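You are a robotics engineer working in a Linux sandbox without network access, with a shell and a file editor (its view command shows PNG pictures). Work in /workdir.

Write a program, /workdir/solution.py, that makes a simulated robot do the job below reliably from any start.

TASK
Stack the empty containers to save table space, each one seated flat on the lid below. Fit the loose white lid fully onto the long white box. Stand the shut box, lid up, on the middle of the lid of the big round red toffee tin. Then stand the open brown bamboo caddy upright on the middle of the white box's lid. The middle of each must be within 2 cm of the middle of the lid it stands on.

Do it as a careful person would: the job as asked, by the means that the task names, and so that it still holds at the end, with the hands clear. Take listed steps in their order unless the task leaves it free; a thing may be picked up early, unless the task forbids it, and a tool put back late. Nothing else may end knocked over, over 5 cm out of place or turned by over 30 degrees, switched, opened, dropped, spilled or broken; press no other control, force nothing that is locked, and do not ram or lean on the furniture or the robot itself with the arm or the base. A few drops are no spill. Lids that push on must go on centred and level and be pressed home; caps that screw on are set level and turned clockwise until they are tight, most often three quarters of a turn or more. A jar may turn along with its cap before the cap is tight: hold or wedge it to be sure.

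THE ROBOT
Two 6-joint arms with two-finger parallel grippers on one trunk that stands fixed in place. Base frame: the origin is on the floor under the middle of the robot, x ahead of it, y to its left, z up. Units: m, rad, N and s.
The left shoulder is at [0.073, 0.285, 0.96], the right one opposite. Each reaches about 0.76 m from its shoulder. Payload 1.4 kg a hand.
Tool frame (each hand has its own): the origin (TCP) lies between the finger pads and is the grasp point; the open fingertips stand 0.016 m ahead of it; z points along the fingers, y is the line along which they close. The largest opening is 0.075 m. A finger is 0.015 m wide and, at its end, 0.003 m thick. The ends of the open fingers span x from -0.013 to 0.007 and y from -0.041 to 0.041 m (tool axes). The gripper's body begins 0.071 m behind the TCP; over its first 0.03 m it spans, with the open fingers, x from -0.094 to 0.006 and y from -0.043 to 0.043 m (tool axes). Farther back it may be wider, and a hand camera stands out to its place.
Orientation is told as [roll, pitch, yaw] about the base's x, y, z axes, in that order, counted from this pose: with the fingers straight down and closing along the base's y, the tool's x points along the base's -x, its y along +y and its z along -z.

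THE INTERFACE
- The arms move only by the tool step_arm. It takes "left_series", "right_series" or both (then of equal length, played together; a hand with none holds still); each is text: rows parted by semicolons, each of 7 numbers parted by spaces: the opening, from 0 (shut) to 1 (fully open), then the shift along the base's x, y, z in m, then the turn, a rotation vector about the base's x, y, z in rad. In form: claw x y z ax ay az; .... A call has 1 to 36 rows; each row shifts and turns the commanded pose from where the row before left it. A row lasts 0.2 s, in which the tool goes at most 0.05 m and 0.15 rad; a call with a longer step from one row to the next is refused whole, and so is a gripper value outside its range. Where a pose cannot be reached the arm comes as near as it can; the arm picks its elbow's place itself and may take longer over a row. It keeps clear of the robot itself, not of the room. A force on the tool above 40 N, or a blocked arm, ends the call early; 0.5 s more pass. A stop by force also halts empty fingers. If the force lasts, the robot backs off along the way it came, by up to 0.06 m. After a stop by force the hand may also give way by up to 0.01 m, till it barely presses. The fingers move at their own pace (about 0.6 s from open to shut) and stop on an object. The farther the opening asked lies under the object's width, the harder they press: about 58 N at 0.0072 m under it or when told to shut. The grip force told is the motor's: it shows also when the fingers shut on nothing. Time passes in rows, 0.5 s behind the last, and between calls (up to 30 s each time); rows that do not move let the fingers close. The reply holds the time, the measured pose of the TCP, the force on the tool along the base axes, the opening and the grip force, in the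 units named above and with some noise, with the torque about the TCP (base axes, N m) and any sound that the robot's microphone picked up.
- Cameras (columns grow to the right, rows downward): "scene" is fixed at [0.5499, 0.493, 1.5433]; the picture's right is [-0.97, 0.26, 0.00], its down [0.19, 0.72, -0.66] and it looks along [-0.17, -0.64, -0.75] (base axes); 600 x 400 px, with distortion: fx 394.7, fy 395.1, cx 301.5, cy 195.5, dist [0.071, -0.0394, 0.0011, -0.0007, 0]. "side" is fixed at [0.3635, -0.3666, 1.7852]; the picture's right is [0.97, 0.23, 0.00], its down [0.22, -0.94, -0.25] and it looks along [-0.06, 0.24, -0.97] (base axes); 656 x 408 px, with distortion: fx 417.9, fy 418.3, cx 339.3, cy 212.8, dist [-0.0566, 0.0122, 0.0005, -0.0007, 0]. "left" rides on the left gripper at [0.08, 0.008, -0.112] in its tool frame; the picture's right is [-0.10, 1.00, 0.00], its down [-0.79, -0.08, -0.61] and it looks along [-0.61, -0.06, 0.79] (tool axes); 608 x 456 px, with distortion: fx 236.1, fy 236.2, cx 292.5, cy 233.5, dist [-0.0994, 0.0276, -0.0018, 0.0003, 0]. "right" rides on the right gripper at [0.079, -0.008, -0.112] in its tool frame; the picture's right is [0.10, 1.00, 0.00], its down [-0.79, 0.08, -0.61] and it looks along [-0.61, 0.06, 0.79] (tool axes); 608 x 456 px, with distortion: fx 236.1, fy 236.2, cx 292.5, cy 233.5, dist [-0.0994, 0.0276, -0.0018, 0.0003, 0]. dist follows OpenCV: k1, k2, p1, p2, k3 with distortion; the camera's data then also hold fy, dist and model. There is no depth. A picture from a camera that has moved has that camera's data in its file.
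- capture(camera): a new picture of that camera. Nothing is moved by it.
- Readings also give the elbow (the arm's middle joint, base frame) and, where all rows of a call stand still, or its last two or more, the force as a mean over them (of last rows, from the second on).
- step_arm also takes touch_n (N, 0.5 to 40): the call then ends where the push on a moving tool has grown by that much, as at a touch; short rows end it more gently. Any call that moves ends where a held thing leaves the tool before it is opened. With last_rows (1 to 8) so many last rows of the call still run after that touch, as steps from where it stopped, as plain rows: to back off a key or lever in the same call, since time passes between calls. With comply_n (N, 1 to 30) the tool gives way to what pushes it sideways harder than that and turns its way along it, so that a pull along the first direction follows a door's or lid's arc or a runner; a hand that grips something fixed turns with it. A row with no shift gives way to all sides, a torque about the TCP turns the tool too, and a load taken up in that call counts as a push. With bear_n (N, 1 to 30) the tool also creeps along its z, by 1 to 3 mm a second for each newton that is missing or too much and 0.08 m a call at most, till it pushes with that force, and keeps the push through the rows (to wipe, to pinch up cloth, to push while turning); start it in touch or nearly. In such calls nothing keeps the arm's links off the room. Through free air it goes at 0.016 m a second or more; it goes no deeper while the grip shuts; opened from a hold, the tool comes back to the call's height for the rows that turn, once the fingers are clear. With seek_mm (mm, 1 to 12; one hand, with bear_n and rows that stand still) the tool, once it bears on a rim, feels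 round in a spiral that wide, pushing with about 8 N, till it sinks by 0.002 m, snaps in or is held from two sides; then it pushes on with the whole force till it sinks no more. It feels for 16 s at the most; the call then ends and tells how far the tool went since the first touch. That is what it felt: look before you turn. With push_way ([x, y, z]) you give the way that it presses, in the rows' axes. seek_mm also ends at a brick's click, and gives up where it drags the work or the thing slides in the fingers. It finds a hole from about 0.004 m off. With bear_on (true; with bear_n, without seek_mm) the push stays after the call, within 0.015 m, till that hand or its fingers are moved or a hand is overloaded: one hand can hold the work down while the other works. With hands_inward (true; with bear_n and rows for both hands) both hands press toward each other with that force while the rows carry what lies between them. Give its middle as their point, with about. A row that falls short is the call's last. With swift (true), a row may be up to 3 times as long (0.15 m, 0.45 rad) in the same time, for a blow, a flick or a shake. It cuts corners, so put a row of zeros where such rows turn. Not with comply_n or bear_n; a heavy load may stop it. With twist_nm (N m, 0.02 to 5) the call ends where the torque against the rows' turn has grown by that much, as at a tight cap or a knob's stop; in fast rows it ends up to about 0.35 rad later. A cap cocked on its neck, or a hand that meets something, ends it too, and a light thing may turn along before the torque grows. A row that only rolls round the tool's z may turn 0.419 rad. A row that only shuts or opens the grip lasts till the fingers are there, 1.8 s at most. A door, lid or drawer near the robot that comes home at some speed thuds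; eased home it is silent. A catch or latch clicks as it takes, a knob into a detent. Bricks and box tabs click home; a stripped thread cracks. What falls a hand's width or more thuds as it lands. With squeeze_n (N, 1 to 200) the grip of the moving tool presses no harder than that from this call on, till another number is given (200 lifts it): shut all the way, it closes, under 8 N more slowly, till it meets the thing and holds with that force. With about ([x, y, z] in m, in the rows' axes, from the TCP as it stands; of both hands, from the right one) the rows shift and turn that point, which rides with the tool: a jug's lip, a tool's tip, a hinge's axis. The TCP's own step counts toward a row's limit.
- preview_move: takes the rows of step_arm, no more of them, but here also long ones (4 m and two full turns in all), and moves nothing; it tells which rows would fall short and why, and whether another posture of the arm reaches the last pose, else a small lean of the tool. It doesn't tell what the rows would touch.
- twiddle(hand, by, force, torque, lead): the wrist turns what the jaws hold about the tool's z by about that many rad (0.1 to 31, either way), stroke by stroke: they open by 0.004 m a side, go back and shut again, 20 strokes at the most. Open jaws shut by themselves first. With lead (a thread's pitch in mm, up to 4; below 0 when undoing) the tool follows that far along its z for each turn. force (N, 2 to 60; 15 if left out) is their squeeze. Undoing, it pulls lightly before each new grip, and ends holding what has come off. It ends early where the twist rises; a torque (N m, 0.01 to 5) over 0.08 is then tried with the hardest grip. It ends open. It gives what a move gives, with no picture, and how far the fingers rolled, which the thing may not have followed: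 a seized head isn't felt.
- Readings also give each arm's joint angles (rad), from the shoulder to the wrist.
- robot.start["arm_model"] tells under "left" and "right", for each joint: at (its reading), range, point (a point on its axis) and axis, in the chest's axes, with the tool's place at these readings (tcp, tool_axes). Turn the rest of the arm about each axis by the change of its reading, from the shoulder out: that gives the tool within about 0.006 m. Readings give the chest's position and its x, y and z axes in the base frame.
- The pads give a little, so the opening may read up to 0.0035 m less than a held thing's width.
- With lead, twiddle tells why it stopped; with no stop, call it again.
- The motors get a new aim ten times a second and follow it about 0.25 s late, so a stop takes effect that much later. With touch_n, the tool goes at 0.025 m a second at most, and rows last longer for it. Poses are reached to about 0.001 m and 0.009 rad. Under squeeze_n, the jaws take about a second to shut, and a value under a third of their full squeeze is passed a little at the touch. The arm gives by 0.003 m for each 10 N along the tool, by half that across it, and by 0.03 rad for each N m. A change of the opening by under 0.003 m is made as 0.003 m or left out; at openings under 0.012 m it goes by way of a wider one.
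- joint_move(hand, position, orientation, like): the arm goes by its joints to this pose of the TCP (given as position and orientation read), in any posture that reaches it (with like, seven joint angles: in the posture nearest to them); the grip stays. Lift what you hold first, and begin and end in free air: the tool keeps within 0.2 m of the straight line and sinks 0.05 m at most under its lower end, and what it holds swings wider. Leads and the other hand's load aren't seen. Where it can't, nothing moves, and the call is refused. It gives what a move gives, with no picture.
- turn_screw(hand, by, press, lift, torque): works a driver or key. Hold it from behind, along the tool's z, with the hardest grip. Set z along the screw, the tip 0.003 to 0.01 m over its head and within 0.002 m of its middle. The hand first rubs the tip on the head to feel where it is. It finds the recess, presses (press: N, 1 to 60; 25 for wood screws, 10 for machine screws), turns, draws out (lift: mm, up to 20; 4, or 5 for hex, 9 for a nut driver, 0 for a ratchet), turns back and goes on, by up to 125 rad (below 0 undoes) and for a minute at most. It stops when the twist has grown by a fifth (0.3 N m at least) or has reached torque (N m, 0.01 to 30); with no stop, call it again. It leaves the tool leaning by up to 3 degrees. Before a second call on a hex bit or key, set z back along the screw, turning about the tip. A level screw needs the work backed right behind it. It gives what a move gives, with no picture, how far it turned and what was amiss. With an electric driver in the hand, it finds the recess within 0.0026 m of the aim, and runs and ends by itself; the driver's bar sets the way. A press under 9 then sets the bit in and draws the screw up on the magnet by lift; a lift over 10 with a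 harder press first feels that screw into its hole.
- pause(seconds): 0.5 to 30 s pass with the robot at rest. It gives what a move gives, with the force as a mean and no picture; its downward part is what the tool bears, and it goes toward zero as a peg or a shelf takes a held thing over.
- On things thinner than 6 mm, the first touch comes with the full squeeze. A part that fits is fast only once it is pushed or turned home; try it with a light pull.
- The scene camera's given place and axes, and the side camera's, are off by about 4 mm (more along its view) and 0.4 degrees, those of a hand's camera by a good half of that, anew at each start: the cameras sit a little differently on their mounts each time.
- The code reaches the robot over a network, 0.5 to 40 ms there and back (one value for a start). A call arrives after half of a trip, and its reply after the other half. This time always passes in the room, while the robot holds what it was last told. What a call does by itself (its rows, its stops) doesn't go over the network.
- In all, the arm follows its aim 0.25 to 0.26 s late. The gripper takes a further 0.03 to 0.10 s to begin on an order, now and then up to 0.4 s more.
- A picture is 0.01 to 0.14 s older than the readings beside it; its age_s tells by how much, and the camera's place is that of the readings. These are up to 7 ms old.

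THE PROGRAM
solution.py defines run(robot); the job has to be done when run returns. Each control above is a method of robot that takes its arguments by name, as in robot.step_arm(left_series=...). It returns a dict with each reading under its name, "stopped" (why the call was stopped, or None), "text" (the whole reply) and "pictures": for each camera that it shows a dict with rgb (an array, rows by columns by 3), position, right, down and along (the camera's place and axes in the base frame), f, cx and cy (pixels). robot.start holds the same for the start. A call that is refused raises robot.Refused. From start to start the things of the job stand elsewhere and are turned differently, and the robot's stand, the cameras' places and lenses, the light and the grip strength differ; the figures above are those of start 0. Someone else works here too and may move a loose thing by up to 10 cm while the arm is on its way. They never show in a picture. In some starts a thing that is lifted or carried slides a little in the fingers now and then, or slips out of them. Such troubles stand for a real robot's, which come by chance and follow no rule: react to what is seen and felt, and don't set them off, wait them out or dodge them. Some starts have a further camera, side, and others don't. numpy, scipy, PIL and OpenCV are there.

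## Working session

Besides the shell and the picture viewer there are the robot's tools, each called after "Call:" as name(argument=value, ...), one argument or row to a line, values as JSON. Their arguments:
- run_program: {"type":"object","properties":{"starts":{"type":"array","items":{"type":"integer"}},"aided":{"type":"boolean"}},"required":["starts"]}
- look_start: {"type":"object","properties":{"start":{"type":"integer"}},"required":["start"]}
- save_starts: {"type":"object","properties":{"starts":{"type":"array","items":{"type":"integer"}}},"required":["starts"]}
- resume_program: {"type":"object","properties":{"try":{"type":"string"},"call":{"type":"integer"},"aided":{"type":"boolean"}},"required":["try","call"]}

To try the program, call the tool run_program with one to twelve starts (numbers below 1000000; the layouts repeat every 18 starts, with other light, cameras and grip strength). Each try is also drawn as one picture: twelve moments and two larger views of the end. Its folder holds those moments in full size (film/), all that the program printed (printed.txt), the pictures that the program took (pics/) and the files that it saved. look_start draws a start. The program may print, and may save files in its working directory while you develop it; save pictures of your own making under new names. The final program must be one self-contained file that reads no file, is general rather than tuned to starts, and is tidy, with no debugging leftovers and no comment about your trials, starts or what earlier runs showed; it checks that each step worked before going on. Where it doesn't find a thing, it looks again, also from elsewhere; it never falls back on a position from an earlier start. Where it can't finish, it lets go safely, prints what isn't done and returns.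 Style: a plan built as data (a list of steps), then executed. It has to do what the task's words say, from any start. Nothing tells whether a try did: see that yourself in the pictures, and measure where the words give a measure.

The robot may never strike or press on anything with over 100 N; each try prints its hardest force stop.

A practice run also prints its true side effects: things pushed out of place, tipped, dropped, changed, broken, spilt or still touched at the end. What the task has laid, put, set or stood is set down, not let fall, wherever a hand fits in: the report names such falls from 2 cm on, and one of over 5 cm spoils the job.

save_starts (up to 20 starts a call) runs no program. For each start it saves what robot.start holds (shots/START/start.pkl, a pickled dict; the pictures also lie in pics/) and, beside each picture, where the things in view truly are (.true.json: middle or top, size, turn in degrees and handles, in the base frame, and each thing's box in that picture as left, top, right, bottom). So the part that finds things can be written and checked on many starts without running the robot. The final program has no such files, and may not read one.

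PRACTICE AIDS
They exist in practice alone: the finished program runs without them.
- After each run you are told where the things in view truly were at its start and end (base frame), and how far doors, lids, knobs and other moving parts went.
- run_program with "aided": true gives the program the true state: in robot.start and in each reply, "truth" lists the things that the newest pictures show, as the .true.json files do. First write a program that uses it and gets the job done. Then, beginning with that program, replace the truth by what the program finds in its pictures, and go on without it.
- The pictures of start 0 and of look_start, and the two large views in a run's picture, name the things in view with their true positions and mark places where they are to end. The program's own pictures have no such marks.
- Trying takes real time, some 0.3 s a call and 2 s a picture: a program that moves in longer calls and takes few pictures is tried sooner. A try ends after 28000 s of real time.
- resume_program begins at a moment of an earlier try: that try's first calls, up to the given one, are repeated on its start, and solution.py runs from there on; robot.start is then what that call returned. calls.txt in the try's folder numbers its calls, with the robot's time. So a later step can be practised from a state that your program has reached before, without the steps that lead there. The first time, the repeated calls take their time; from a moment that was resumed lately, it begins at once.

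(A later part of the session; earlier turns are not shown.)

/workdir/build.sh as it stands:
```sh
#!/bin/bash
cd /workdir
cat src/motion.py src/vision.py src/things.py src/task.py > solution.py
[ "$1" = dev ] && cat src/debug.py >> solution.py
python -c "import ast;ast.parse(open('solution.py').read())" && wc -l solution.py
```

```bash
cd /workdir && cat src/debug.py && cat tr.sh && ./build.sh dev && du -sh runs && df -h . | tail -1
```

```text
# ---- development tracing ----
import pickle as _pk, time as _time, traceback as _tb
_tr=open('trace.txt','w'); _LOG=[]; _MV=[]; _ST={'clock':0,'truth':{},'n':0}
np.set_printoptions(precision=1,suppress=True,linewidth=200)
def _t(*a): _tr.write('%5.1f '%_ST['clock']+' '.join(map(str,a))+'\n'); _tr.flush()
_NAMES={'lid':'long white box lid','box':'long white box','shut box':'long white box','tin':'toffee tin lid','caddy':'bamboo caddy'}
def _p(T): return '%s y%.1f t%.1f'%(T[:3,3]*1e3,bearing(T[:3,0]),np.degrees(np.arccos(min(1,abs(T[2,2])))))
def _tru(k):
    t=_ST['truth'].get(_NAMES[k.name]); 
    return '' if not t else 'TRUE %s y%d t%d'%(np.round(np.array(t['centre'])*1e3),t['yaw'],t['tilt'])
class _Rob:
    def __init__(s,r): s.r=r; s.start=r.start; s.Refused=r.Refused
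    def _n(s,rep):
        _ST['clock']=rep.get('clock',_ST['clock']); _ST['n']+=1
        for t in rep.get('truth') or []: _ST['truth'][t['name']]=t
        h=[l for l in rep['text'].split('\n') if l.startswith('heard')]
        if h or rep.get('stopped'): _t('!!',h,rep.get('stopped'))
        return rep
    def step_arm(s,**k):
        rep=s._n(s.r.step_arm(**k)); h='left' if 'left_series' in k else 'right'
        _MV.append((h,np.array([r.split() for r in k[h+'_series'].split(';')],float),rep[h+'_position'],rep[h+'_orientation'],rep[h+'_joint angles'],rep[h+'_ft_force'],rep['stopped'],_ST['n'])); return rep
    def capture(s,**k):
        rep=s._n(s.r.capture(**k)); _ST['pic']=rep['pictures'][k['camera']]; _ST['cam']=k['camera']; return rep
_vi=View.__init__
def _vinit(s,p,*a):
    _vi(s,p,*a); s.id=len(_LOG); ok,j=cv2.imencode('.png',np.ascontiguousarray(p['rgb'][:,:,::-1]))
    _LOG.append(dict(pic={k:v for k,v in p.items() if k!='rgb'},png=j,cam=_ST['cam'],call=_ST['n'],truth=dict(_ST['truth']),fits=[],frame=s.frame))
View.__init__=_vinit
def _rec(view,kind,guess,out,what):
    L=_LOG[view.id]; L['frame']=view.frame; L['fits'].append(dict(kind=kind.name,guess=guess,grade=out[0],T=out[1],clear=np.packbits(view.clear),what=what))
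    if what!='survey' or out[0]: _t('  #%d %s %s %s g%.2f'%(view.id,L['cam'],what,kind.name,out[0]),_p(out[1]),'d',(out[1]-guess)[:3,3]*1e3 if what!='survey' else '',_tru(kind))
_m,_l=match,locate
def match(view,kind,guess,*a,**k):
    out=_m(view,kind,guess,*a,**k)
    if not _ST.get('in'): _rec(view,kind,guess,out,'match')
    return out
def locate(view,kind,guess,*a,**k):
    _ST['in']=1; out=_l(view,kind,guess,*a,**k); _ST['in']=0
    _rec(view,kind,guess,out,'survey' if _ST.get('survey') else 'locate'); return out
def _wrap(cls,name,after=None,before=None):
    f=getattr(cls,name)
    def g(s,*a,**k):
        if before: before(s,*a)
        out=f(s,*a,**k)
        if after: after(s,out,*a)
        return out
    setattr(cls,name,g)
_wrap(Job,'recognise',lambda s,o,*a:(_ST.update(survey=0),_t('SURVEY',o,{k.name:_p(T) for k,T in s.places.items()})),lambda s,*a:_ST.update(survey=1))
_wrap(Job,'plan',lambda s,o,k,*a:_t('PLAN',k.name,o[0].name,'lean %.0f y%.3f'%(np.degrees(np.arccos(-o[1][2,2])),o[1][1,3]),_p(o[2]),'->',_p(o[3][0]),'margins %.2f'%reach_margin(o[0].name,o[2]@o[1]),[round(float(reach_margin(o[0].name,T@o[1])),2) for T in o[3]]))
_wrap(Job,'hook_lid',lambda s,o,h,box,side,bias:_t('HOOK',o and round(o*1e3,1),'bias %.1f'%(bias*1e3),'depth vs first look %.1f'%((.052-(inv(box)@h.carried)[2,3])*1e3)))
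_wrap(Job,'inspect',lambda s,o,*a:_t('INSPECT',{k.name:_p(v) for k,v in s.stacked.items()},_rel()))
def _rel():
    t=_ST['truth']
    return '' if not t else 'TRUE '+' '.join(str(np.round(np.subtract(t[n]['centre'],t['toffee tin lid']['centre'])*1e3)) for n in ('long white box','bamboo caddy') if n in t)
_tri=triangulate
def triangulate(views,kind,guess):
    o=_tri(views,kind,guess); _t('  TRI',kind.name,None if o is None else _p(o),_rel()); return o
_wrap(Job,'let_go',None,lambda s:_t('LETGO',_tb.format_exc().strip().split('\n')[-1].replace('<run_path>.Setback','')))
_wrap(Job,'draw_box_in',lambda s,o:_t('DRAWN',s.overreach()[1]))
_wrap(Arm,'follow',lambda s,o,j,*a:_t('    mv',s.name[0],'c%d'%_ST['n'],s.pose[:3,3]*1e3,'err',(s.pose-forward_kinematics(s.name,j[-1]))[:3,3]*1e3,'f',s.force,'T' if a and a[0] else ''))
_wrap(Arm,'lower',lambda s,o,*a:_t('  lower',o,'z %.1f'%(s.pose[2,3]*1e3)))
_wrap(Arm,'shift',lambda s,o,*a:_t('    shift %.3f'%a[0],s.pose[:3,3]*1e3,'f',s.force))
_wrap(Arm,'grip',lambda s,o,*a:_t('  grip',s.name,a[0],'gap',s.gap))
_wrap(Hand,'look_past_load',lambda s,o:_t('  hold',s.load.name,s.hold[:3,3]*1e3,np.degrees(rotvec(s.hold[:3,:3]@FINGERS_DOWN)),'gap',s.gap))
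_run=run
def run(robot):
    t0=_time.process_time()
    try: _run(_Rob(robot))
    finally:
        _t('END cpu %.0f calls %d'%(_time.process_time()-t0,_ST['n'])); _pk.dump(_LOG,open('views.pkl','wb')); _pk.dump((_MV,{k:v for k,v in robot.start.items() if k!='pictures'}),open('moves.pkl','wb'))
#!/bin/bash
# short trace: only decisions
grep -v '    mv\| survey \|match \|shift\|grip\| hold\| locate ' runs/$1/trace.txt | cut -c1-${2:-200}
1090 solution.py
5.7G	runs
/dev/vda        252G  7.2G   74G   9% /
```

Call:
run_program(
  starts=[55,56,57,58,59,60,61,62,63,64,65,66],
  aided=true,
)

```text
start 55: the program ran to its end; ended at 191 s after 151 calls; force stops 0; side effects: none; picture: runs/038_start55/film.png
truly, at the start (base frame, m): long white box middle [0.503, -0.249, 0.776], turned -90.0 degrees; toffee tin lid middle [0.55, 0.0, 0.82], turned -90.0 degrees; bamboo caddy middle [0.512, 0.248, 0.818], turned 90.0 degrees; long white box lid middle [0.37, -0.18, 0.759], turned -90.0 degrees; toffee tin middle [0.55, 0.0, 0.788], turned -90.0 degrees; postal scale tare button middle [0.594, -0.435, 0.769], slid to -0.0 (shut 0.0, open 0.002)
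truly, at the end (base frame, m): long white box middle [0.551, 0.003, 0.855], turned -149.0 degrees; toffee tin lid middle [0.55, 0.0, 0.82], turned -90.0 degrees; bamboo caddy middle [0.55, 0.001, 0.951], turned 72.0 degrees; long white box lid middle [0.551, 0.003, 0.874], turned -149.0 degrees; postal scale tare button middle [0.594, -0.435, 0.769], slid to -0.0 (shut 0.0, open 0.002)
truly, parts that move: postal scale tare button slides from 0 (shut) to 2 (open) mm: -0 at the start, -0 to -0 on the way, -0 at the end; small chain bell clapper turns from -26 (shut) to 26 (open) degrees: 0 at the start, 0 to 0 on the way, 0 at the end; small chain bell turns from 0 (shut) to 360 (open) degrees: -0.2 at the start, -0.2 to -0.2 on the way, -0.2 at the end; tiny chain bell turns from 0 (shut) to 360 (open) degrees: 0 at the start, 0 to 0 on the way, 0 at the end; medium chain bell clapper turns from -25 (shut) to 25 (open) degrees: 0 at the start, 0 to 0 on the way, 0 at the end; medium chain bell turns from 0 (shut) to 360 (open) degrees: -1.3 at the start, -1.3 to -1.3 on the way, -1.3 at the end; large chain bell turns from 0 (shut) to 360 (open) degrees: 0.3 at the start, 0.3 to 0.3 on the way, 0.3 at the end; tiny string bell turns from 0 (shut) to 360 (open) degrees: 0.1 at the start, 0.1 to 0.1 on the way, 0.1 at the end
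done

start 56: the program ran to its end; ended at 267 s after 212 calls; force stops 0; side effects: none; picture: runs/038_start56/film.png
truly, at the start (base frame, m): long white box middle [0.447, -0.397, 0.776], turned -90.0 degrees; toffee tin lid middle [0.55, -0.05, 0.82], turned -90.0 degrees; bamboo caddy middle [0.406, 0.175, 0.818], turned 65.0 degrees; long white box lid middle [0.37, -0.23, 0.759], turned -90.0 degrees; toffee tin middle [0.55, -0.05, 0.788], turned -90.0 degrees
truly, at the end (base frame, m): long white box middle [0.555, -0.042, 0.855], turned 29.0 degrees; toffee tin lid middle [0.55, -0.05, 0.82], turned -90.0 degrees; bamboo caddy middle [0.555, -0.043, 0.951], turned 49.0 degrees; long white box lid middle [0.555, -0.042, 0.874], turned 29.0 degrees; postal scale tare button middle [0.594, -0.485, 0.769], slid to -0.0 (shut 0.0, open 0.002); toffee tin middle [0.55, -0.05, 0.788], turned -90.0 degrees
truly, parts that move: postal scale tare button slides from 0 (shut) to 2 (open) mm: -0 at the start, -0 to -0 on the way, -0 at the end; tiny chain bell turns from 0 (shut) to 360 (open) degrees: 0 at the start, 0 to 0 on the way, 0 at the end; small chain bell turns from 0 (shut) to 360 (open) degrees: -0.2 at the start, -0.2 to -0.2 on the way, -0.2 at the end; tiny string bell turns from 0 (shut) to 360 (open) degrees: 0.1 at the start, 0.1 to 0.1 on the way, 0.1 at the end; medium chain bell turns from 0 (shut) to 360 (open) degrees: -1.3 at the start, -1.3 to -1.3 on the way, -1.3 at the end; mini cow bell clip jaw turns from 0 (shut) to 32 (open) degrees: -0 at the start, -0 to -0 on the way, -0 at the end; large chain bell turns from 0 (shut) to 360 (open) degrees: 0.3 at the start, 0.3 to 0.3 on the way, 0.3 at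 the end; small chain bell clapper turns from -26 (shut) to 26 (open) degrees: 0 at the start, 0 to 0 on the way, 0 at the end
done

start 57: the program ran to its end; ended at 224 s after 166 calls; force stops 0; side effects: none; picture: runs/038_start57/film.png
truly, at the start (base frame, m): long white box middle [0.481, -0.217, 0.776], turned -90.0 degrees; toffee tin lid middle [0.55, 0.05, 0.82], turned -90.0 degrees; bamboo caddy middle [0.423, 0.258, 0.818], turned 166.0 degrees; long white box lid middle [0.37, -0.13, 0.759], turned -90.0 degrees; toffee tin middle [0.55, 0.05, 0.788], turned -90.0 degrees; postal scale tare button middle [0.594, -0.385, 0.769], slid to -0.0 (shut 0.0, open 0.002); postal scale middle [0.68, -0.33, 0.759], turned -90.0 degrees; pen middle [0.615, -0.475, 0.755], turned -30.0 degrees
truly, at the end (base frame, m): long white box middle [0.555, 0.048, 0.855], turned -142.0 degrees; toffee tin lid middle [0.55, 0.05, 0.82], turned -90.0 degrees; bamboo caddy middle [0.557, 0.049, 0.952], turned 165.0 degrees; long white box lid middle [0.555, 0.048, 0.875], turned -142.0 degrees; postal scale tare button middle [0.594, -0.385, 0.769], slid to -0.0 (shut 0.0, open 0.002); toffee tin middle [0.55, 0.05, 0.788], turned -90.0 degrees; pen middle [0.615, -0.475, 0.755], turned -30.0 degrees
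truly, parts that move: postal scale tare button slides from 0 (shut) to 2 (open) mm: -0 at the start, -0 to -0 on the way, -0 at the end; small chain bell clapper turns from -26 (shut) to 26 (open) degrees: 0 at the start, 0 to 0 on the way, 0 at the end; tiny chain bell turns from 0 (shut) to 360 (open) degrees: 0 at the start, 0 to 0 on the way, 0 at the end; small chain bell turns from 0 (shut) to 360 (open) degrees: -0.2 at the start, -0.2 to -0.2 on the way, -0.2 at the end; medium chain bell turns from 0 (shut) to 360 (open) degrees: -1.3 at the start, -1.3 to -1.3 on the way, -1.3 at the end; medium chain bell clapper turns from -25 (shut) to 25 (open) degrees: 0 at the start, 0 to 0 on the way, 0 at the end; tiny string bell turns from 0 (shut) to 360 (open) degrees: 0.1 at the start, 0.1 to 0.1 on the way, 0.1 at the end; mini cow bell clip jaw turns from 0 (shut) to 32 (open) degrees: -0 at the start, -0 to -0 on the way, -0 at the end
press the lid home: the right hand is held up
done

start 58: the program ran to its end; ended at 253 s after 194 calls; force stops 0; side effects: none; picture: runs/038_start58/film.png
truly, at the start (base frame, m): long white box middle [0.57, -0.34, 0.776], turned -90.0 degrees; toffee tin lid middle [0.6, -0.05, 0.82], turned -90.0 degrees; bamboo caddy middle [0.396, 0.131, 0.818], turned -172.0 degrees; long white box lid middle [0.42, -0.23, 0.759], turned -90.0 degrees; toffee tin middle [0.6, -0.05, 0.788], turned -90.0 degrees
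truly, at the end (base frame, m): long white box middle [0.602, -0.047, 0.855], turned 27.0 degrees; toffee tin lid middle [0.6, -0.05, 0.82], turned -90.0 degrees; bamboo caddy middle [0.607, -0.048, 0.951], turned 161.0 degrees; long white box lid middle [0.602, -0.047, 0.874], turned 27.0 degrees
truly, parts that move: postal scale tare button slides from 0 (shut) to 2 (open) mm: -0 at the start, -0 to -0 on the way, -0 at the end; small chain bell turns from 0 (shut) to 360 (open) degrees: -0.2 at the start, -0.2 to -0.2 on the way, -0.2 at the end; medium chain bell turns from 0 (shut) to 360 (open) degrees: -1.3 at the start, -1.3 to -1.3 on the way, -1.3 at the end; tiny chain bell turns from 0 (shut) to 360 (open) degrees: 0 at the start, 0 to 0 on the way, 0 at the end; large chain bell turns from 0 (shut) to 360 (open) degrees: 0.3 at the start, 0.3 to 0.3 on the way, 0.3 at the end; small chain bell clapper turns from -26 (shut) to 26 (open) degrees: 0 at the start, 0 to 0 on the way, 0 at the end; medium chain bell clapper turns from -25 (shut) to 25 (open) degrees: 0 at the start, 0 to 0 on the way, 0 at the end; tiny string bell turns from 0 (shut) to 360 (open) degrees: 0.1 at the start, 0.1 to 0.1 on the way, 0.1 at the end
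done

start 59: the program ran to its end; ended at 207 s after 160 calls; force stops 0; side effects: none; picture: runs/038_start59/film.png
truly, at the start (base frame, m): long white box middle [0.494, -0.354, 0.776], turned -90.0 degrees; toffee tin lid middle [0.55, 0.0, 0.82], turned -90.0 degrees; bamboo caddy middle [0.531, 0.211, 0.818], turned -15.0 degrees; long white box lid middle [0.37, -0.18, 0.759], turned -90.0 degrees; toffee tin middle [0.55, 0.0, 0.788], turned -90.0 degrees; postal scale tare button middle [0.594, -0.435, 0.769], slid to -0.0 (shut 0.0, open 0.002)
truly, at the end (base frame, m): long white box middle [0.55, 0.0, 0.855], turned 35.0 degrees; toffee tin lid middle [0.55, 0.0, 0.82], turned -90.0 degrees; bamboo caddy middle [0.554, 0.0, 0.951], turned -35.0 degrees; long white box lid middle [0.55, 0.0, 0.874], turned 35.0 degrees; postal scale tare button middle [0.594, -0.435, 0.769], slid to -0.0 (shut 0.0, open 0.002)
truly, parts that move: postal scale tare button slides from 0 (shut) to 2 (open) mm: -0 at the start, -0 to -0 on the way, -0 at the end; small chain bell clapper turns from -26 (shut) to 26 (open) degrees: 0 at the start, 0 to 0 on the way, 0 at the end; small chain bell turns from 0 (shut) to 360 (open) degrees: -0.2 at the start, -0.2 to -0.2 on the way, -0.2 at the end; tiny chain bell turns from 0 (shut) to 360 (open) degrees: 0 at the start, 0 to 0 on the way, 0 at the end; medium chain bell clapper turns from -25 (shut) to 25 (open) degrees: 0 at the start, 0 to 0 on the way, 0 at the end; tiny string bell turns from 0 (shut) to 360 (open) degrees: 0.1 at the start, 0.1 to 0.1 on the way, 0.1 at the end; mini cow bell clip jaw turns from 0 (shut) to 32 (open) degrees: -0 at the start, -0 to -0 on the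 way, -0 at the end; medium chain bell turns from 0 (shut) to 360 (open) degrees: -1.3 at the start, -1.3 to -1.3 on the way, -1.3 at the end
done

start 60: the program ran to its end; ended at 184 s after 155 calls; force stops 0; side effects: none; picture: runs/038_start60/film.png
truly, at the start (base frame, m): long white box middle [0.42, -0.246, 0.776], turned -90.0 degrees; toffee tin lid middle [0.5, 0.05, 0.82], turned -90.0 degrees; bamboo caddy middle [0.449, 0.288, 0.818], turned -97.0 degrees; long white box lid middle [0.32, -0.13, 0.759], turned -90.0 degrees; toffee tin middle [0.5, 0.05, 0.788], turned -90.0 degrees; postal scale tare button middle [0.544, -0.385, 0.769], slid to -0.0 (shut 0.0, open 0.002); postal scale middle [0.63, -0.33, 0.759], turned -90.0 degrees; tiny chain bell middle [0.675, 0.117, 0.756], turned to 0.0 degrees (shut 0.0, open 360.0); pen middle [0.565, -0.475, 0.755], turned -30.0 degrees; tiny string bell middle [0.663, 0.254, 0.761], turned to 0.1 degrees (shut 0.0, open 360.0)
truly, at the end (base frame, m): long white box middle [0.503, 0.052, 0.855], turned -143.0 degrees; toffee tin lid middle [0.5, 0.05, 0.82], turned -90.0 degrees; bamboo caddy middle [0.502, 0.051, 0.951], turned -114.0 degrees; long white box lid middle [0.503, 0.052, 0.874], turned -143.0 degrees; postal scale tare button middle [0.544, -0.385, 0.769], slid to -0.0 (shut 0.0, open 0.002); toffee tin middle [0.5, 0.05, 0.788], turned -90.0 degrees; pen middle [0.565, -0.475, 0.755], turned -30.0 degrees; postal scale middle [0.63, -0.33, 0.759], turned -90.0 degrees
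truly, parts that move: postal scale tare button slides from 0 (shut) to 2 (open) mm: -0 at the start, -0 to -0 on the way, -0 at the end; tiny chain bell turns from 0 (shut) to 360 (open) degrees: 0 at the start, 0 to 0 on the way, 0 at the end; tiny string bell turns from 0 (shut) to 360 (open) degrees: 0.1 at the start, 0.1 to 0.1 on the way, 0.1 at the end; small chain bell clapper turns from -26 (shut) to 26 (open) degrees: 0 at the start, 0 to 0 on the way, 0 at the end; small chain bell turns from 0 (shut) to 360 (open) degrees: -0.2 at the start, -0.2 to -0.2 on the way, -0.2 at the end; medium chain bell clapper turns from -25 (shut) to 25 (open) degrees: 0 at the start, 0 to 0 on the way, 0 at the end; medium chain bell turns from 0 (shut) to 360 (open) degrees: -1.3 at the start, -1.3 to -1.3 on the way, -1.3 at the end; mini cow bell clip jaw turns from 0 (shut) to 32 (open) degrees: -0 at the start, -0 to -0 on the way, -0 at the end
done

start 61: the program ran to its end; ended at 247 s after 196 calls; force stops 0; side effects: none; picture: runs/038_start61/film.png
truly, at the start (base frame, m): long white box middle [0.449, -0.323, 0.776], turned -90.0 degrees; toffee tin lid middle [0.55, -0.05, 0.82], turned -90.0 degrees; bamboo caddy middle [0.353, 0.187, 0.818], turned -145.0 degrees; long white box lid middle [0.37, -0.23, 0.759], turned -90.0 degrees; toffee tin middle [0.55, -0.05, 0.788], turned -90.0 degrees
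truly, at the end (base frame, m): long white box middle [0.561, -0.045, 0.855], turned -151.0 degrees; toffee tin lid middle [0.55, -0.05, 0.82], turned -90.0 degrees; bamboo caddy middle [0.56, -0.046, 0.952], turned -172.0 degrees; long white box lid middle [0.561, -0.045, 0.875], turned -151.0 degrees; postal scale tare button middle [0.594, -0.485, 0.769], slid to -0.0 (shut 0.0, open 0.002); toffee tin middle [0.55, -0.05, 0.788], turned -90.0 degrees
truly, parts that move: postal scale tare button slides from 0 (shut) to 2 (open) mm: -0 at the start, -0 to -0 on the way, -0 at the end; small chain bell clapper turns from -26 (shut) to 26 (open) degrees: 0 at the start, 0 to 0 on the way, 0 at the end; tiny chain bell turns from 0 (shut) to 360 (open) degrees: 0 at the start, 0 to 0 on the way, 0 at the end; small chain bell turns from 0 (shut) to 360 (open) degrees: -0.2 at the start, -0.2 to -0.2 on the way, -0.2 at the end; medium chain bell clapper turns from -25 (shut) to 25 (open) degrees: 0 at the start, 0 to 0 on the way, 0 at the end; medium chain bell turns from 0 (shut) to 360 (open) degrees: -1.3 at the start, -1.3 to -1.3 on the way, -1.3 at the end; tiny string bell turns from 0 (shut) to 360 (open) degrees: 0.1 at the start, 0.1 to 0.1 on the way, 0.1 at the end; mini cow bell clip jaw turns from 0 (shut) to 32 (open) degrees: -0 at the start, -0 to -0 on the way, -0 at the end
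stand the caddy on the box: stopped in row 5 (right hand): the held thing left the tool; the commanded pose is now the measured one
done

start 62: the program ran to its end; ended at 217 s after 170 calls; force stops 0; side effects: none; picture: runs/038_start62/film.png
truly, at the start (base frame, m): long white box middle [0.472, -0.326, 0.776], turned -90.0 degrees; toffee tin lid middle [0.55, 0.0, 0.82], turned -90.0 degrees; bamboo caddy middle [0.369, 0.261, 0.818], turned -134.0 degrees; long white box lid middle [0.37, -0.18, 0.759], turned -90.0 degrees; toffee tin middle [0.55, 0.0, 0.788], turned -90.0 degrees; postal scale tare button middle [0.594, -0.435, 0.769], slid to -0.0 (shut 0.0, open 0.002); postal scale middle [0.68, -0.38, 0.759], turned -90.0 degrees; pen middle [0.615, -0.525, 0.755], turned -30.0 degrees
truly, at the end (base frame, m): long white box middle [0.555, 0.001, 0.855], turned 28.0 degrees; toffee tin lid middle [0.55, 0.0, 0.82], turned -90.0 degrees; bamboo caddy middle [0.553, 0.001, 0.952], turned -168.0 degrees; long white box lid middle [0.555, 0.0, 0.875], turned 28.0 degrees; postal scale tare button middle [0.594, -0.435, 0.769], slid to -0.0 (shut 0.0, open 0.002)
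truly, parts that move: postal scale tare button slides from 0 (shut) to 2 (open) mm: -0 at the start, -0 to -0 on the way, -0 at the end; small chain bell clapper turns from -26 (shut) to 26 (open) degrees: 0 at the start, 0 to 0 on the way, 0 at the end; tiny chain bell turns from 0 (shut) to 360 (open) degrees: 0 at the start, 0 to 0 on the way, 0 at the end; small chain bell turns from 0 (shut) to 360 (open) degrees: -0.2 at the start, -0.2 to -0.2 on the way, -0.2 at the end; medium chain bell clapper turns from -25 (shut) to 25 (open) degrees: 0 at the start, 0 to 0 on the way, 0 at the end; tiny string bell turns from 0 (shut) to 360 (open) degrees: 0.1 at the start, 0.1 to 0.1 on the way, 0.1 at the end; mini cow bell clip jaw turns from 0 (shut) to 32 (open) degrees: -0 at the start, -0 to -0 on the way, -0 at the end; medium chain bell turns from 0 (shut) to 360 (open) degrees: -1.3 at the start, -1.3 to -1.3 on the way, -1.3 at the end
done

start 63: the program ran to its end; ended at 208 s after 163 calls; force stops 0; side effects: none; picture: runs/038_start63/film.png
truly, at the start (base frame, m): long white box middle [0.485, -0.221, 0.776], turned -90.0 degrees; toffee tin lid middle [0.55, 0.05, 0.82], turned -90.0 degrees; bamboo caddy middle [0.371, 0.204, 0.818], turned -13.0 degrees; long white box lid middle [0.37, -0.13, 0.759], turned -90.0 degrees; toffee tin middle [0.55, 0.05, 0.788], turned -90.0 degrees; postal scale tare button middle [0.594, -0.385, 0.769], slid to -0.0 (shut 0.0, open 0.002)
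truly, at the end (base frame, m): long white box middle [0.552, 0.051, 0.855], turned -146.0 degrees; toffee tin lid middle [0.55, 0.05, 0.82], turned -90.0 degrees; bamboo caddy middle [0.554, 0.053, 0.951], turned 22.0 degrees; long white box lid middle [0.552, 0.051, 0.874], turned -146.0 degrees; postal scale tare button middle [0.594, -0.385, 0.769], slid to -0.0 (shut 0.0, open 0.002); toffee tin middle [0.55, 0.05, 0.788], turned -90.0 degrees; pen middle [0.615, -0.475, 0.755], turned -30.0 degrees
truly, parts that move: postal scale tare button slides from 0 (shut) to 2 (open) mm: -0 at the start, -0 to -0 on the way, -0 at the end; small chain bell clapper turns from -26 (shut) to 26 (open) degrees: 0 at the start, 0 to 0 on the way, 0 at the end; small chain bell turns from 0 (shut) to 360 (open) degrees: -0.2 at the start, -0.2 to -0.2 on the way, -0.2 at the end; tiny chain bell turns from 0 (shut) to 360 (open) degrees: 0 at the start, 0 to 0 on the way, 0 at the end; medium chain bell clapper turns from -25 (shut) to 25 (open) degrees: 0 at the start, 0 to 0 on the way, 0 at the end; medium chain bell turns from 0 (shut) to 360 (open) degrees: -1.3 at the start, -1.3 to -1.3 on the way, -1.3 at the end; large chain bell turns from 0 (shut) to 360 (open) degrees: 0.3 at the start, 0.3 to 0.3 on the way, 0.3 at the end; tiny string bell turns from 0 (shut) to 360 (open) degrees: 0.1 at the start, 0.1 to 0.1 on the way, 0.1 at the end
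done

start 64: the program ran to its end; ended at 204 s after 163 calls; force stops 0; side effects: none; picture: runs/038_start64/film.png
truly, at the start (base frame, m): long white box middle [0.503, -0.251, 0.776], turned -90.0 degrees; toffee tin lid middle [0.55, 0.0, 0.82], turned -90.0 degrees; bamboo caddy middle [0.387, 0.165, 0.818], turned -12.0 degrees; long white box lid middle [0.37, -0.18, 0.759], turned -90.0 degrees; toffee tin middle [0.55, 0.0, 0.788], turned -90.0 degrees; postal scale tare button middle [0.594, -0.435, 0.769], slid to -0.0 (shut 0.0, open 0.002); postal scale middle [0.68, -0.38, 0.759], turned -90.0 degrees
truly, at the end (base frame, m): long white box middle [0.553, 0.001, 0.855], turned -150.0 degrees; toffee tin lid middle [0.55, 0.0, 0.82], turned -90.0 degrees; bamboo caddy middle [0.555, -0.001, 0.951], turned -15.0 degrees; long white box lid middle [0.553, 0.001, 0.874], turned -150.0 degrees; postal scale tare button middle [0.594, -0.435, 0.769], slid to -0.0 (shut 0.0, open 0.002)
truly, parts that move: postal scale tare button slides from 0 (shut) to 2 (open) mm: -0 at the start, -0 to -0 on the way, -0 at the end; small chain bell clapper turns from -26 (shut) to 26 (open) degrees: 0 at the start, 0 to 0 on the way, 0 at the end; small chain bell turns from 0 (shut) to 360 (open) degrees: -0.2 at the start, -0.2 to -0.2 on the way, -0.2 at the end; tiny chain bell turns from 0 (shut) to 360 (open) degrees: 0 at the start, 0 to 0 on the way, 0 at the end; medium chain bell clapper turns from -25 (shut) to 25 (open) degrees: 0 at the start, 0 to 0 on the way, 0 at the end; medium chain bell turns from 0 (shut) to 360 (open) degrees: -1.3 at the start, -1.3 to -1.3 on the way, -1.3 at the end; large chain bell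 turns from 0 (shut) to 360 (open) degrees: 0.3 at the start, 0.3 to 0.3 on the way, 0.3 at the end; tiny string bell turns from 0 (shut) to 360 (open) degrees: 0.1 at the start, 0.1 to 0.1 on the way, 0.1 at the end
done

start 65: the program ran to its end; ended at 167 s after 138 calls; force stops 0; side effects: none; picture: runs/038_start65/film.png
truly, at the start (base frame, m): long white box middle [0.507, -0.162, 0.776], turned -90.0 degrees; toffee tin lid middle [0.55, 0.05, 0.82], turned -90.0 degrees; bamboo caddy middle [0.387, 0.233, 0.818], turned -61.0 degrees; long white box lid middle [0.37, -0.13, 0.759], turned -90.0 degrees; toffee tin middle [0.55, 0.05, 0.788], turned -90.0 degrees; postal scale tare button middle [0.594, -0.385, 0.769], slid to -0.0 (shut 0.0, open 0.002); postal scale middle [0.68, -0.33, 0.759], turned -90.0 degrees; pen middle [0.615, -0.475, 0.755], turned -30.0 degrees
truly, at the end (base frame, m): long white box middle [0.551, 0.053, 0.855], turned -142.0 degrees; toffee tin lid middle [0.55, 0.05, 0.82], turned -90.0 degrees; bamboo caddy middle [0.55, 0.053, 0.951], turned -25.0 degrees; long white box lid middle [0.551, 0.053, 0.874], turned -142.0 degrees; postal scale tare button middle [0.594, -0.385, 0.769], slid to -0.0 (shut 0.0, open 0.002); toffee tin middle [0.55, 0.05, 0.788], turned -90.0 degrees; pen middle [0.615, -0.475, 0.755], turned -30.0 degrees
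truly, parts that move: postal scale tare button slides from 0 (shut) to 2 (open) mm: -0 at the start, -0 to -0 on the way, -0 at the end; small chain bell clapper turns from -26 (shut) to 26 (open) degrees: 0 at the start, 0 to 0 on the way, 0 at the end; tiny chain bell turns from 0 (shut) to 360 (open) degrees: 0 at the start, 0 to 0 on the way, 0 at the end; small chain bell turns from 0 (shut) to 360 (open) degrees: -0.2 at the start, -0.2 to -0.2 on the way, -0.2 at the end; medium chain bell clapper turns from -25 (shut) to 25 (open) degrees: 0 at the start, 0 to 0 on the way, 0 at the end; medium chain bell turns from 0 (shut) to 360 (open) degrees: -1.3 at the start, -1.3 to -1.3 on the way, -1.3 at the end; large chain bell turns from 0 (shut) to 360 (open) degrees: 0.3 at the start, 0.3 to 0.3 on the way, 0.3 at the end; tiny string bell turns from 0 (shut) to 360 (open) degrees: 0.1 at the start, 0.1 to 0.1 on the way, 0.1 at the end
done

start 66: the program ran to its end; ended at 205 s after 168 calls; force stops 0; side effects: none; picture: runs/038_start66/film.png
truly, at the start (base frame, m): long white box middle [0.415, -0.264, 0.776], turned -90.0 degrees; toffee tin lid middle [0.5, 0.0, 0.82], turned -90.0 degrees; bamboo caddy middle [0.442, 0.254, 0.818], turned -159.0 degrees; long white box lid middle [0.32, -0.18, 0.759], turned -90.0 degrees; toffee tin middle [0.5, 0.0, 0.788], turned -90.0 degrees; postal scale tare button middle [0.544, -0.435, 0.769], slid to -0.0 (shut 0.0, open 0.002); postal scale middle [0.63, -0.38, 0.759], turned -90.0 degrees; pen middle [0.565, -0.525, 0.755], turned -30.0 degrees
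truly, at the end (base frame, m): long white box middle [0.505, -0.005, 0.855], turned -144.0 degrees; toffee tin lid middle [0.5, 0.0, 0.82], turned -90.0 degrees; bamboo caddy middle [0.502, -0.002, 0.951], turned -171.0 degrees; long white box lid middle [0.505, -0.005, 0.874], turned -144.0 degrees; postal scale tare button middle [0.544, -0.435, 0.769], slid to -0.0 (shut 0.0, open 0.002); postal scale middle [0.63, -0.38, 0.759], turned -90.0 degrees; pen middle [0.565, -0.525, 0.755], turned -30.0 degrees; toffee tin middle [0.5, 0.0, 0.788], turned -90.0 degrees; brass turtle middle [0.633, 0.411, 0.757], turned -50.0 degrees
truly, parts that move: postal scale tare button slides from 0 (shut) to 2 (open) mm: -0 at the start, -0 to -0 on the way, -0 at the end; small chain bell clapper turns from -26 (shut) to 26 (open) degrees: 0 at the start, 0 to 0 on the way, 0 at the end; tiny chain bell turns from 0 (shut) to 360 (open) degrees: 0 at the start, 0 to 0 on the way, 0 at the end; small chain bell turns from 0 (shut) to 360 (open) degrees: -0.2 at the start, -0.2 to -0.2 on the way, -0.2 at the end; medium chain bell turns from 0 (shut) to 360 (open) degrees: -1.3 at the start, -1.3 to -1.3 on the way, -1.3 at the end; medium chain bell clapper turns from -25 (shut) to 25 (open) degrees: 0 at the start, 0 to 0 on the way, 0 at the end; tiny string bell turns from 0 (shut) to 360 (open) degrees: 0.1 at the start, 0.1 to 0.1 on the way, 0.1 at the end; mini cow bell clip jaw turns from 0 (shut) to 32 (open) degrees: -0 at the start, -0 to -0 on the way, -0 at the end
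done
```

```bash
cd /workdir && grep -n "PLAN\|LETGO\|!!" runs/038_start57/trace.txt | cut -c1-200; n=$(grep -n "LETGO" runs/038_start57/trace.txt | head -1 | cut -d: -f1); sed -n "$((n-32)),$((n+8))p" runs/038_start57/trace.txt | cut -c1-200
```

```text
19:  5.1 PLAN lid right lean 0 y0.000 [ 371.5 -131.3  750.8] y90.0 t0.0 -> [ 482.6 -217.9  844.2] y90.4 t0.0 margins 0.89 [0.43, 0.62]
77: 56.9 PLAN shut box right lean 0 y0.000 [ 486.9 -213.9  751.6] y88.5 t0.0 -> [ 486.9 -213.9  751.6] y88.5 t0.0 margins 0.52 [0.52]
94: 77.8 LETGO : the right hand is held up
111: 88.3 PLAN shut box right lean 0 y0.000 [ 491.8 -213.5  750.2] y89.6 t0.0 -> [ 491.8 -213.5  750.2] y89.6 t0.0 margins 0.51 [0.51]
124:112.4 !! ['heard: snap'] None
131:116.7 PLAN shut box right lean 40 y0.000 [ 488.  -212.9  752.1] y88.4 t0.0 -> [550.5  46.  862.3] y35.2 t0.0 margins 0.57 [0.35, 0.44]
179:164.8 PLAN caddy left lean 50 y0.043 [425.3 258.8 748.4] y-30.0 t0.0 -> [550.7  49.4 918.1] y-27.1 t0.0 margins 0.39 [0.5, 0.69]
232:221.3 LETGO NoneType: None
 47.5     mv r c39 [ 487.7 -214.3  809.8] err [ 1.1 -0.5 -0.1] f [-8.8 -1.9  1. ] T
 48.4     mv r c40 [ 487.4 -214.1  804.6] err [-0.3  0.2 -2.2] f [-6.9 -2.   0.4] T
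 49.1     mv r c41 [ 488.4 -213.8  805.1] err [0.7 0.5 1.3] f [-2.2 -1.5  0.1] T
 50.2     mv r c42 [ 490.1 -213.4  804.3] err [2.4 0.9 3.5] f [1.7 0.7 1.8] T
 50.2   lower True z 804.3
 50.2   #12 right match lid g0.65 [ 489.4 -213.3  788.5] y88.3 t2.1 d [-0.2 -0.7  1.2] TRUE [ 491. -212.  797.] y-90 t2
 50.2   hold lid [-0.1 -0.2 15.8] [ 1.2 -0.3  0.2] gap 0.0657
 50.2 HOOK 10.9 bias 0.0 depth vs first look 10.9
 51.0     mv r c44 [ 490.1 -213.9  804.6] err [-0.  -0.5  0.3] f [-2.2 -0.5  0.4] 
 52.3   grip right 0.075 gap 0.075
 53.4     mv r c46 [ 491.8 -213.   811.2] err [ 0.5  0.5 -2.6] f [ 0.2 -0.1 -2.1] 
 53.4   grip right 0.075 gap 0.075
 55.1     mv r c47 [ 493.2 -212.8  834.8] err [1.4 0.2 1.6] f [-0.7  0.5 -1.8] 
 56.9     mv r c48 [ 464.2 -219.1  887.3] err [2.5 0.4 2.6] f [5.4 0.6 0.3] 
 56.9   #13 right locate shut box g0.83 [ 486.9 -213.9  751.6] y88.5 t1.2 d [-1.2 -0.6 -0.9] TRUE [ 491. -212.  776.] y-90 t0
 56.9 PLAN shut box right lean 0 y0.000 [ 486.9 -213.9  751.6] y88.5 t0.0 -> [ 486.9 -213.9  751.6] y88.5 t0.0 margins 0.52 [0.52]
 58.5     mv l c50 [ 276.6  377.3 1061.2] err [ 36.6 -42.7 -38.8] f [ 0.  -0.5 -2. ] 
 64.2   grip right 0.0 gap 0.0008
 65.5     mv r c52 [ 395.1 -232.9  952.7] err [ 1.3 -0.2  3.1] f [6.6 1.8 1.9] 
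 65.5   #14 right locate shut box g0.99 [ 487.1 -216.8  750.8] y88.5 t1.4 d [ 0.2 -2.9 -0.8] TRUE [ 491. -212.  776.] y-90 t0
 68.4     mv r c54 [ 488.3 -217.5  872.9] err [-1.7 -0.8 -0.8] f [-9.2 -2.  -0.5] 
 68.4   #15 right locate shut box g0.88 [ 487.  -215.4  752.4] y88.2 t1.8 d [-0.1  1.4  1.6] TRUE [ 491. -212.  776.] y-90 t0
 70.9     mv r c56 [ 488.2 -216.7  841.1] err [-1.6 -1.4  0.8] f [-0.2 -0.2  1.8] 
 70.9   #16 right locate shut box g0.83 [ 488.4 -214.3  751.6] y88.2 t0.9 d [ 1.3  1.2 -0.8] TRUE [ 491. -212.  776.] y-90 t0
 71.8     mv r c58 [ 486.5 -216.2  834. ] err [-3.3 -2.  -5.6] f [ 5.5  1.6 -0.9] 
 71.8   #17 right locate shut box g0.82 [ 488.5 -212.9  752.5] y88.5 t1.0 d [0.2 1.4 0.9] TRUE [ 491. -212.  776.] y-90 t0
 73.1     mv r c60 [ 488.8 -213.   839.2] err [-1.2 -0.2 -1.3] f [-0.9 -0.4 -1.7] 
 73.1   #18 right locate shut box g0.83 [ 487.9 -212.7  752. ] y88.5 t1.2 d [-0.6  0.2 -0.5] TRUE [ 491. -212.  776.] y-90 t0
 74.5     mv r c62 [ 488.8 -211.1  830.6] err [-0.9  1.5  2.6] f [-0.4 -1.2  1.3] 
 75.4     mv r c63 [ 487.4 -212.2  827.8] err [-2.3  0.4 -0.2] f [-4.8 -1.9 -0.1] 
 76.2     mv r c64 [ 488.5 -213.1  825.5] err [-1.2 -0.5 -2.5] f [-4.7 -2.  -0.1] 
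 77.8     mv r c65 [ 494.6 -209.9  834.1] err [4.9 2.7 6.1] f [-4.6 -1.2 -0.4] 
 77.8 LETGO : the right hand is held up
 79.3     mv l c66 [ 297.7  299.  1027.2] err [-2.3 -1.   7.2] f [2.8 1.  1.7] 
 83.2     mv r c67 [ 402.  -229.2  965.9] err [ 0.4 -0.  -4.1] f [-0.2 -0.4 -2.4] 
 85.8     mv r c68 [ 300.9 -299.  1025.8] err [0.9 1.  5.8] f [2.8 0.6 1.3] 
 85.8   grip left 0.075 gap 0.075
 88.3   grip right 0.075 gap 0.0749
 88.3   #19 scene survey tin g1.00 [550.5  46.  748.3] y6.5 t0.0 d  TRUE [550.  50. 820.] y-90 t0
 88.3   #20 side survey tin g1.00 [552.3  48.7 749.1] y-7.7 t0.0 d  TRUE [550.  50. 820.] y-90 t0
 88.3   #21 left survey tin g1.00 [566.7  33.1 748.7] y-0.1 t2.5 d  TRUE [550.  50. 820.] y-90 t0
```

```bash
cd /workdir && ./tr.sh 038_start61 190; n=$(grep -n "left the tool" runs/038_start61/trace.txt | head -1 | cut -d: -f1); sed -n "$((n-12)),$((n+8))p" runs/038_start61/trace.txt | cut -c1-200
```

```text
  5.8 SURVEY None {'tin': '[547.  -51.6 749.2] y9.7 t0.0', 'caddy': '[350.7 188.3 750.7] y-1.9 t0.1', 'box': '[ 446.5 -324.9  746.9] y90.0 t0.1', 'lid': '[ 366.9 -230.8  748.9] y89.9 t0.1'}
  5.8 PLAN lid right lean 0 y0.000 [ 366.9 -230.8  748.9] y89.9 t0.0 -> [ 446.5 -324.9  841.9] y90.0 t0.0 margins 0.84 [0.54, 0.54]
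 56.4   lower True z 807.5
 56.4 HOOK 15.2 bias 0.0 depth vs first look 15.2
 62.9 PLAN shut box right lean 0 y0.000 [ 457.1 -310.4  750.7] y87.1 t0.0 -> [ 457.1 -310.4  750.7] y87.1 t0.0 margins 0.62 [0.62]
 82.8 !! ['heard: snap'] None
 83.9   lower True z 818.3
 86.4 PLAN shut box right lean 30 y0.000 [ 457.2 -310.9  750.1] y87.4 t0.0 -> [547.  -51.7 863.2] y27.0 t0.0 margins 0.38 [0.43, 0.54]
123.6   lower True z 857.5
134.7   TRI shut box [ 3.5  2.4 -0.9] y29.2 t0.1 TRUE [ 4.  3. 35.] [-197.  237.   -2.]
134.7 INSPECT {'shut box': '[ 3.5  2.4 -0.9] y29.2 t0.1'} TRUE [ 4.  3. 35.] [-197.  237.   -2.]
134.7 PLAN caddy right lean 50 y-0.043 [350.7 188.3 750.7] y58.1 t0.0 -> [552.9 -48.1 916.7] y27.1 t0.0 margins 1.09 [0.49, 0.68]
164.1 !! [] stopped in row 5 (right hand): the held thing left the tool; the commanded pose is now the measured one
164.1 LETGO : stopped in row 5 (right hand): the held thing left the tool; the commanded pose is now the measured one
182.1   TRI shut box [4.  2.6 2.1] y27.8 t0.1 TRUE [ 4.  3. 35.] [-132.  220.   -2.]
182.1 INSPECT {'shut box': '[4.  2.6 2.1] y27.8 t0.1'} TRUE [ 4.  3. 35.] [-132.  220.   -2.]
182.1 SURVEY None {'tin': '[548.3 -50.6 747.6] y-0.0 t0.0', 'caddy': '[416.3 171.6 751.4] y-0.2 t0.2', 'shut box': '[552.4 -47.9 828.7] y27.8 t0.2'}
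182.1 PLAN caddy right lean 50 y0.043 [416.3 171.6 751.4] y59.8 t0.0 -> [552.5 -48.  917.7] y27.1 t0.0 margins 0.91 [0.48, 0.68]
222.5   TRI caddy [ 9.4 -4.4 94.6] y2.3 t1.0 TRUE [ 4.  3. 35.] [  8.  -6. 167.]
223.9   TRI caddy [ 8.5 -2.8 92.6] y-2.1 t0.6 TRUE [ 4.  3. 35.] [  8.  -5. 164.]
230.4   lower True z 1012.5
243.8   TRI caddy [10.2  5.5 59.7] y28.0 t0.3 TRUE [11.  5. 35.] [ 10.   4. 132.]
243.8 INSPECT {'shut box': '[4.  2.6 2.1] y27.8 t0.1', 'caddy': '[10.2  5.5 59.7] y28.0 t0.3'} TRUE [11.  5. 35.] [ 10.   4. 132.]
243.8 LETGO NoneType: None
246.9 END cpu 15 calls 196
148.6   #35 right locate caddy g0.71 [340.2 198.4 761.3] y56.0 t6.0 d [ 0.5 -0.7  2. ] TRUE [353. 187. 818.] y-145 t0
149.6     mv r c123 [385.6 160.1 924.7] err [0.5 0.2 0.7] f [2.7 4.9 1.8] 
149.6   #36 right locate caddy g0.76 [339.9 198.7 760.1] y56.1 t6.0 d [-0.3  0.2 -1.1] TRUE [353. 187. 818.] y-145 t0
151.3     mv r c125 [383.6 160.1 910.1] err [-1.1  0.   2.2] f [0.8 0.3 1.6] 
153.0     mv r c126 [384.  158.5 885.8] err [-0.7 -1.6 -2.1] f [ 0.2 -0.1  2.3] 
153.9     mv r c127 [382.7 158.9 878.7] err [-2.  -1.2 -4.2] f [-4.4 -4.7  0. ] 
154.9     mv r c128 [385.1 159.2 881.7] err [ 0.4 -0.9 -1.2] f [-0.6 -0.1 -1.3] 
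159.1   grip right 0 gap 0.0065
160.8     mv r c130 [387.1 157.6 895.9] err [ -2.   -2.  -11.1] f [-0.2 -0.4 -3.5] 
161.9     mv r c131 [388.7 159.5 907. ] err [-0.4 -0.1  0. ] f [ 4.9  6.2 -2.1] 
161.9   #37 right match caddy g0.48 [340.7 189.  782.3] y58.1 t4.9 d [-2.  -8.9 -3.1] TRUE [355. 181. 840.] y-143 t2
161.9   hold caddy [102.8  44.5  78.5] [ 0.7 54.  -0.2] gap 0.0065
164.1 !! [] stopped in row 5 (right hand): the held thing left the tool; the commanded pose is now the measured one
164.1 LETGO : stopped in row 5 (right hand): the held thing left the tool; the commanded pose is now the measured one
165.4     mv l c134 [ 300.8  297.5 1021. ] err [ 0.8 -2.5  1. ] f [1.1 0.9 2.3] 
168.6     mv r c136 [392.  163.2 947.7] err [-0.1  0.   0.1] f [1.2 2.7 1.6] 
169.9   grip right 0.012 gap 0.012
171.1     mv r c138 [392.  162.4 950.8] err [ 0.1 -0.6 -4.4] f [ 4.3  4.1 -1.6] 
172.4   grip right 0.04 gap 0.04
174.9     mv r c140 [391.9 162.3 987.4] err [-0.  -1.2 -2.6] f [-0.3 -1.9 -2.9] 
176.6     mv r c141 [ 374.2  126.2 1020.2] err [ 1.3 -0.4  3.4] f [4.9 6.8 1.5] 
```

```bash
cd /workdir && awk '$1>215' runs/038_start61/trace.txt | cut -c1-190
```

```text
218.6     mv r c168 [ 538.2  -21.  1041.6] err [-1.8  0.  -5.8] f [-4.  -1.9 -2. ] 
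219.3     mv r c169 [ 540.7  -20.5 1047.4] err [0.7 0.5 0. ] f [-4.2 -2.4 -3.2] 
219.3   #47 right match caddy g0.66 [555.3 -47.3 918.5] y27.0 t5.3 d [ 2.3  0.3 -1.2] TRUE [558. -56. 987.] y-172 t1
219.3   hold caddy [ 95.9 -42.7  80.8] [ 1.  47.4 -0. ] gap 0.0081
222.5     mv l c171 [ 369.4   76.8 1092.3] err [-0.2 -0.9  2.3] f [-3.3  3.3 -3.9] 
222.5   #48 scene locate tin g0.79 [547.6 -51.1 746.1] y-4.8 t0.1 d [-0.7 -0.5 -1.6] TRUE [550. -50. 820.] y-90 t0
222.5   #49 side locate tin g0.60 [546.4 -56.  746.3] y-0.6 t0.0 d [-1.9 -5.4 -1.3] TRUE [550. -50. 820.] y-90 t0
222.5   #50 left locate tin g0.61 [549.9 -67.3 735.6] y-0.7 t2.5 d [  1.6 -16.7 -12. ] TRUE [550. -50. 820.] y-90 t0
222.5   #48 scene locate caddy g0.88 [555.6 -56.5 916.5] y2.3 t1.0 d [ 3.9 -8.1  0.4] TRUE [558. -56. 987.] y-172 t1
222.5   #49 side locate caddy g0.52 [553.8 -58.6 916. ] y-0.2 t0.7 d [ 3.3 -5.3 -0.4] TRUE [558. -56. 987.] y-172 t1
222.5   #50 left locate caddy g0.84 [563.8 -66.7 908.9] y-2.3 t2.5 d [ 7.8 -9.   3.5] TRUE [558. -56. 987.] y-172 t1
222.5   TRI caddy [ 9.4 -4.4 94.6] y2.3 t1.0 TRUE [ 4.  3. 35.] [  8.  -6. 167.]
223.9     mv r c175 [ 540.4  -16.4 1044.9] err [2.7 0.3 1. ] f [-6.9 -5.  -6.3] 
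223.9   #51 right match caddy g0.70 [553.3 -43.  915.8] y27.2 t5.4 d [-0.1  0.1  0. ] TRUE [558. -55. 984.] y-172 t1
223.9   hold caddy [ 95.9 -42.5  80.8] [ 0.9 47.5 -0. ] gap 0.0081
223.9   #52 scene locate tin g0.77 [546.5 -51.4 744.4] y-4.7 t0.1 d [-1.1 -0.3 -1.7] TRUE [550. -50. 820.] y-90 t0
223.9   #53 side locate tin g0.60 [546.2 -56.2 744.9] y-0.4 t0.0 d [-1.4 -5.1 -1.2] TRUE [550. -50. 820.] y-90 t0
223.9   #54 left locate tin g0.61 [550.  -67.4 735.5] y-0.9 t2.5 d [  2.4 -16.3 -10.6] TRUE [550. -50. 820.] y-90 t0
223.9   #52 scene locate caddy g0.88 [555.4 -54.6 914.9] y-2.1 t0.6 d [ 4.6 -5.9  0.5] TRUE [558. -55. 984.] y-172 t1
223.9   #53 side locate caddy g0.42 [552.3 -57.3 914.6] y0.3 t0.2 d [ 1.9 -3.8 -0.3] TRUE [558. -55. 984.] y-172 t1
223.9   #54 left locate caddy g0.84 [562.5 -64.8 906.4] y-1.7 t2.5 d [ 6.6 -7.   1.2] TRUE [558. -55. 984.] y-172 t1
223.9   TRI caddy [ 8.5 -2.8 92.6] y-2.1 t0.6 TRUE [ 4.  3. 35.] [  8.  -5. 164.]
226.3     mv r c180 [ 535.5  -11.3 1015.8] err [-0.4  0.5 -3.5] f [7.9 4.4 1.6] 
227.1     mv r c181 [ 536.1  -12.8 1017.1] err [ 0.2 -1.  -2.2] f [ 2.1  0.2 -1.5] 
228.0     mv r c182 [ 536.2  -13.  1016.8] err [ 0.1 -0.2  2.7] f [6.3 3.7 2. ] T
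229.1     mv r c183 [ 538.5  -10.5 1013.4] err [2.4 2.3 2.3] f [2.7 1.2 1.6] T
230.4     mv r c184 [ 539.3  -12.4 1012.5] err [3.2 0.4 4.4] f [-2.9 -2.5  0.3] T
230.4   lower True z 1012.5
231.2     mv r c185 [ 540.5  -10.3 1013.3] err [1.2 2.1 0.8] f [1.1 0.6 1.3] 
232.5   grip right 0.0201 gap 0.02
233.8     mv r c187 [ 542.5   -9.9 1024.4] err [1.5 0.4 3. ] f [-2.3 -1.7 -1.1] 
235.1   grip right 0.04 gap 0.04
237.6     mv r c189 [ 542.4   -9.4 1068.7] err [-0.1  0.   6.1] f [-6.7 -4.  -4.3] 
238.5     mv r c190 [ 542.6   -9.2 1066.5] err [0.1 0.2 3.9] f [-1.  -0.5  1.5] 
240.2     mv r c191 [ 510.9  -29.7 1094.7] err [ 1.9  0.7 -2.2] f [3.7 2.7 1.5] 
243.8     mv r c192 [ 300.  -300.6 1022.4] err [-0.  -0.6  2.4] f [3.  1.4 2.8] 
243.8   #55 scene locate tin g0.75 [545.5 -51.3 742.3] y-4.3 t0.1 d [-1.1  0.1 -2. ] TRUE [550. -50. 820.] y-90 t0
243.8   #56 side locate tin g0.80 [546.5 -53.6 743.6] y6.8 t0.1 d [-0.1 -2.2 -0.8] TRUE [550. -50. 820.] y-90 t0
243.8   #57 left locate tin g0.61 [550.  -67.7 735. ] y0.2 t2.6 d [  3.4 -16.3  -9.3] TRUE [550. -50. 820.] y-90 t0
243.8   #55 scene locate caddy g0.97 [556.2 -46.7 879.6] y28.0 t0.2 d [6.4 1.8 2.3] TRUE [560. -46. 952.] y-172 t0
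243.8   #56 side locate caddy g0.82 [554.6 -47.9 877.9] y32.9 t0.3 d [ 4.   3.2 -0.8] TRUE [560. -46. 952.] y-172 t0
243.8   #57 left locate caddy g0.96 [561.7 -55.2 875.4] y20.6 t2.4 d [5.7 4.2 5.6] TRUE [560. -46. 952.] y-172 t0
243.8   TRI caddy [10.2  5.5 59.7] y28.0 t0.3 TRUE [11.  5. 35.] [ 10.   4. 132.]
243.8 INSPECT {'shut box': '[4.  2.6 2.1] y27.8 t0.1', 'caddy': '[10.2  5.5 59.7] y28.0 t0.3'} TRUE [11.  5. 35.] [ 10.   4. 132.]
243.8 LETGO NoneType: None
246.9     mv l c196 [ 298.9  296.9 1025. ] err [-1.1 -3.1  5. ] f [ 1.  -0.8  0.6] 
246.9 END cpu 15 calls 196
```

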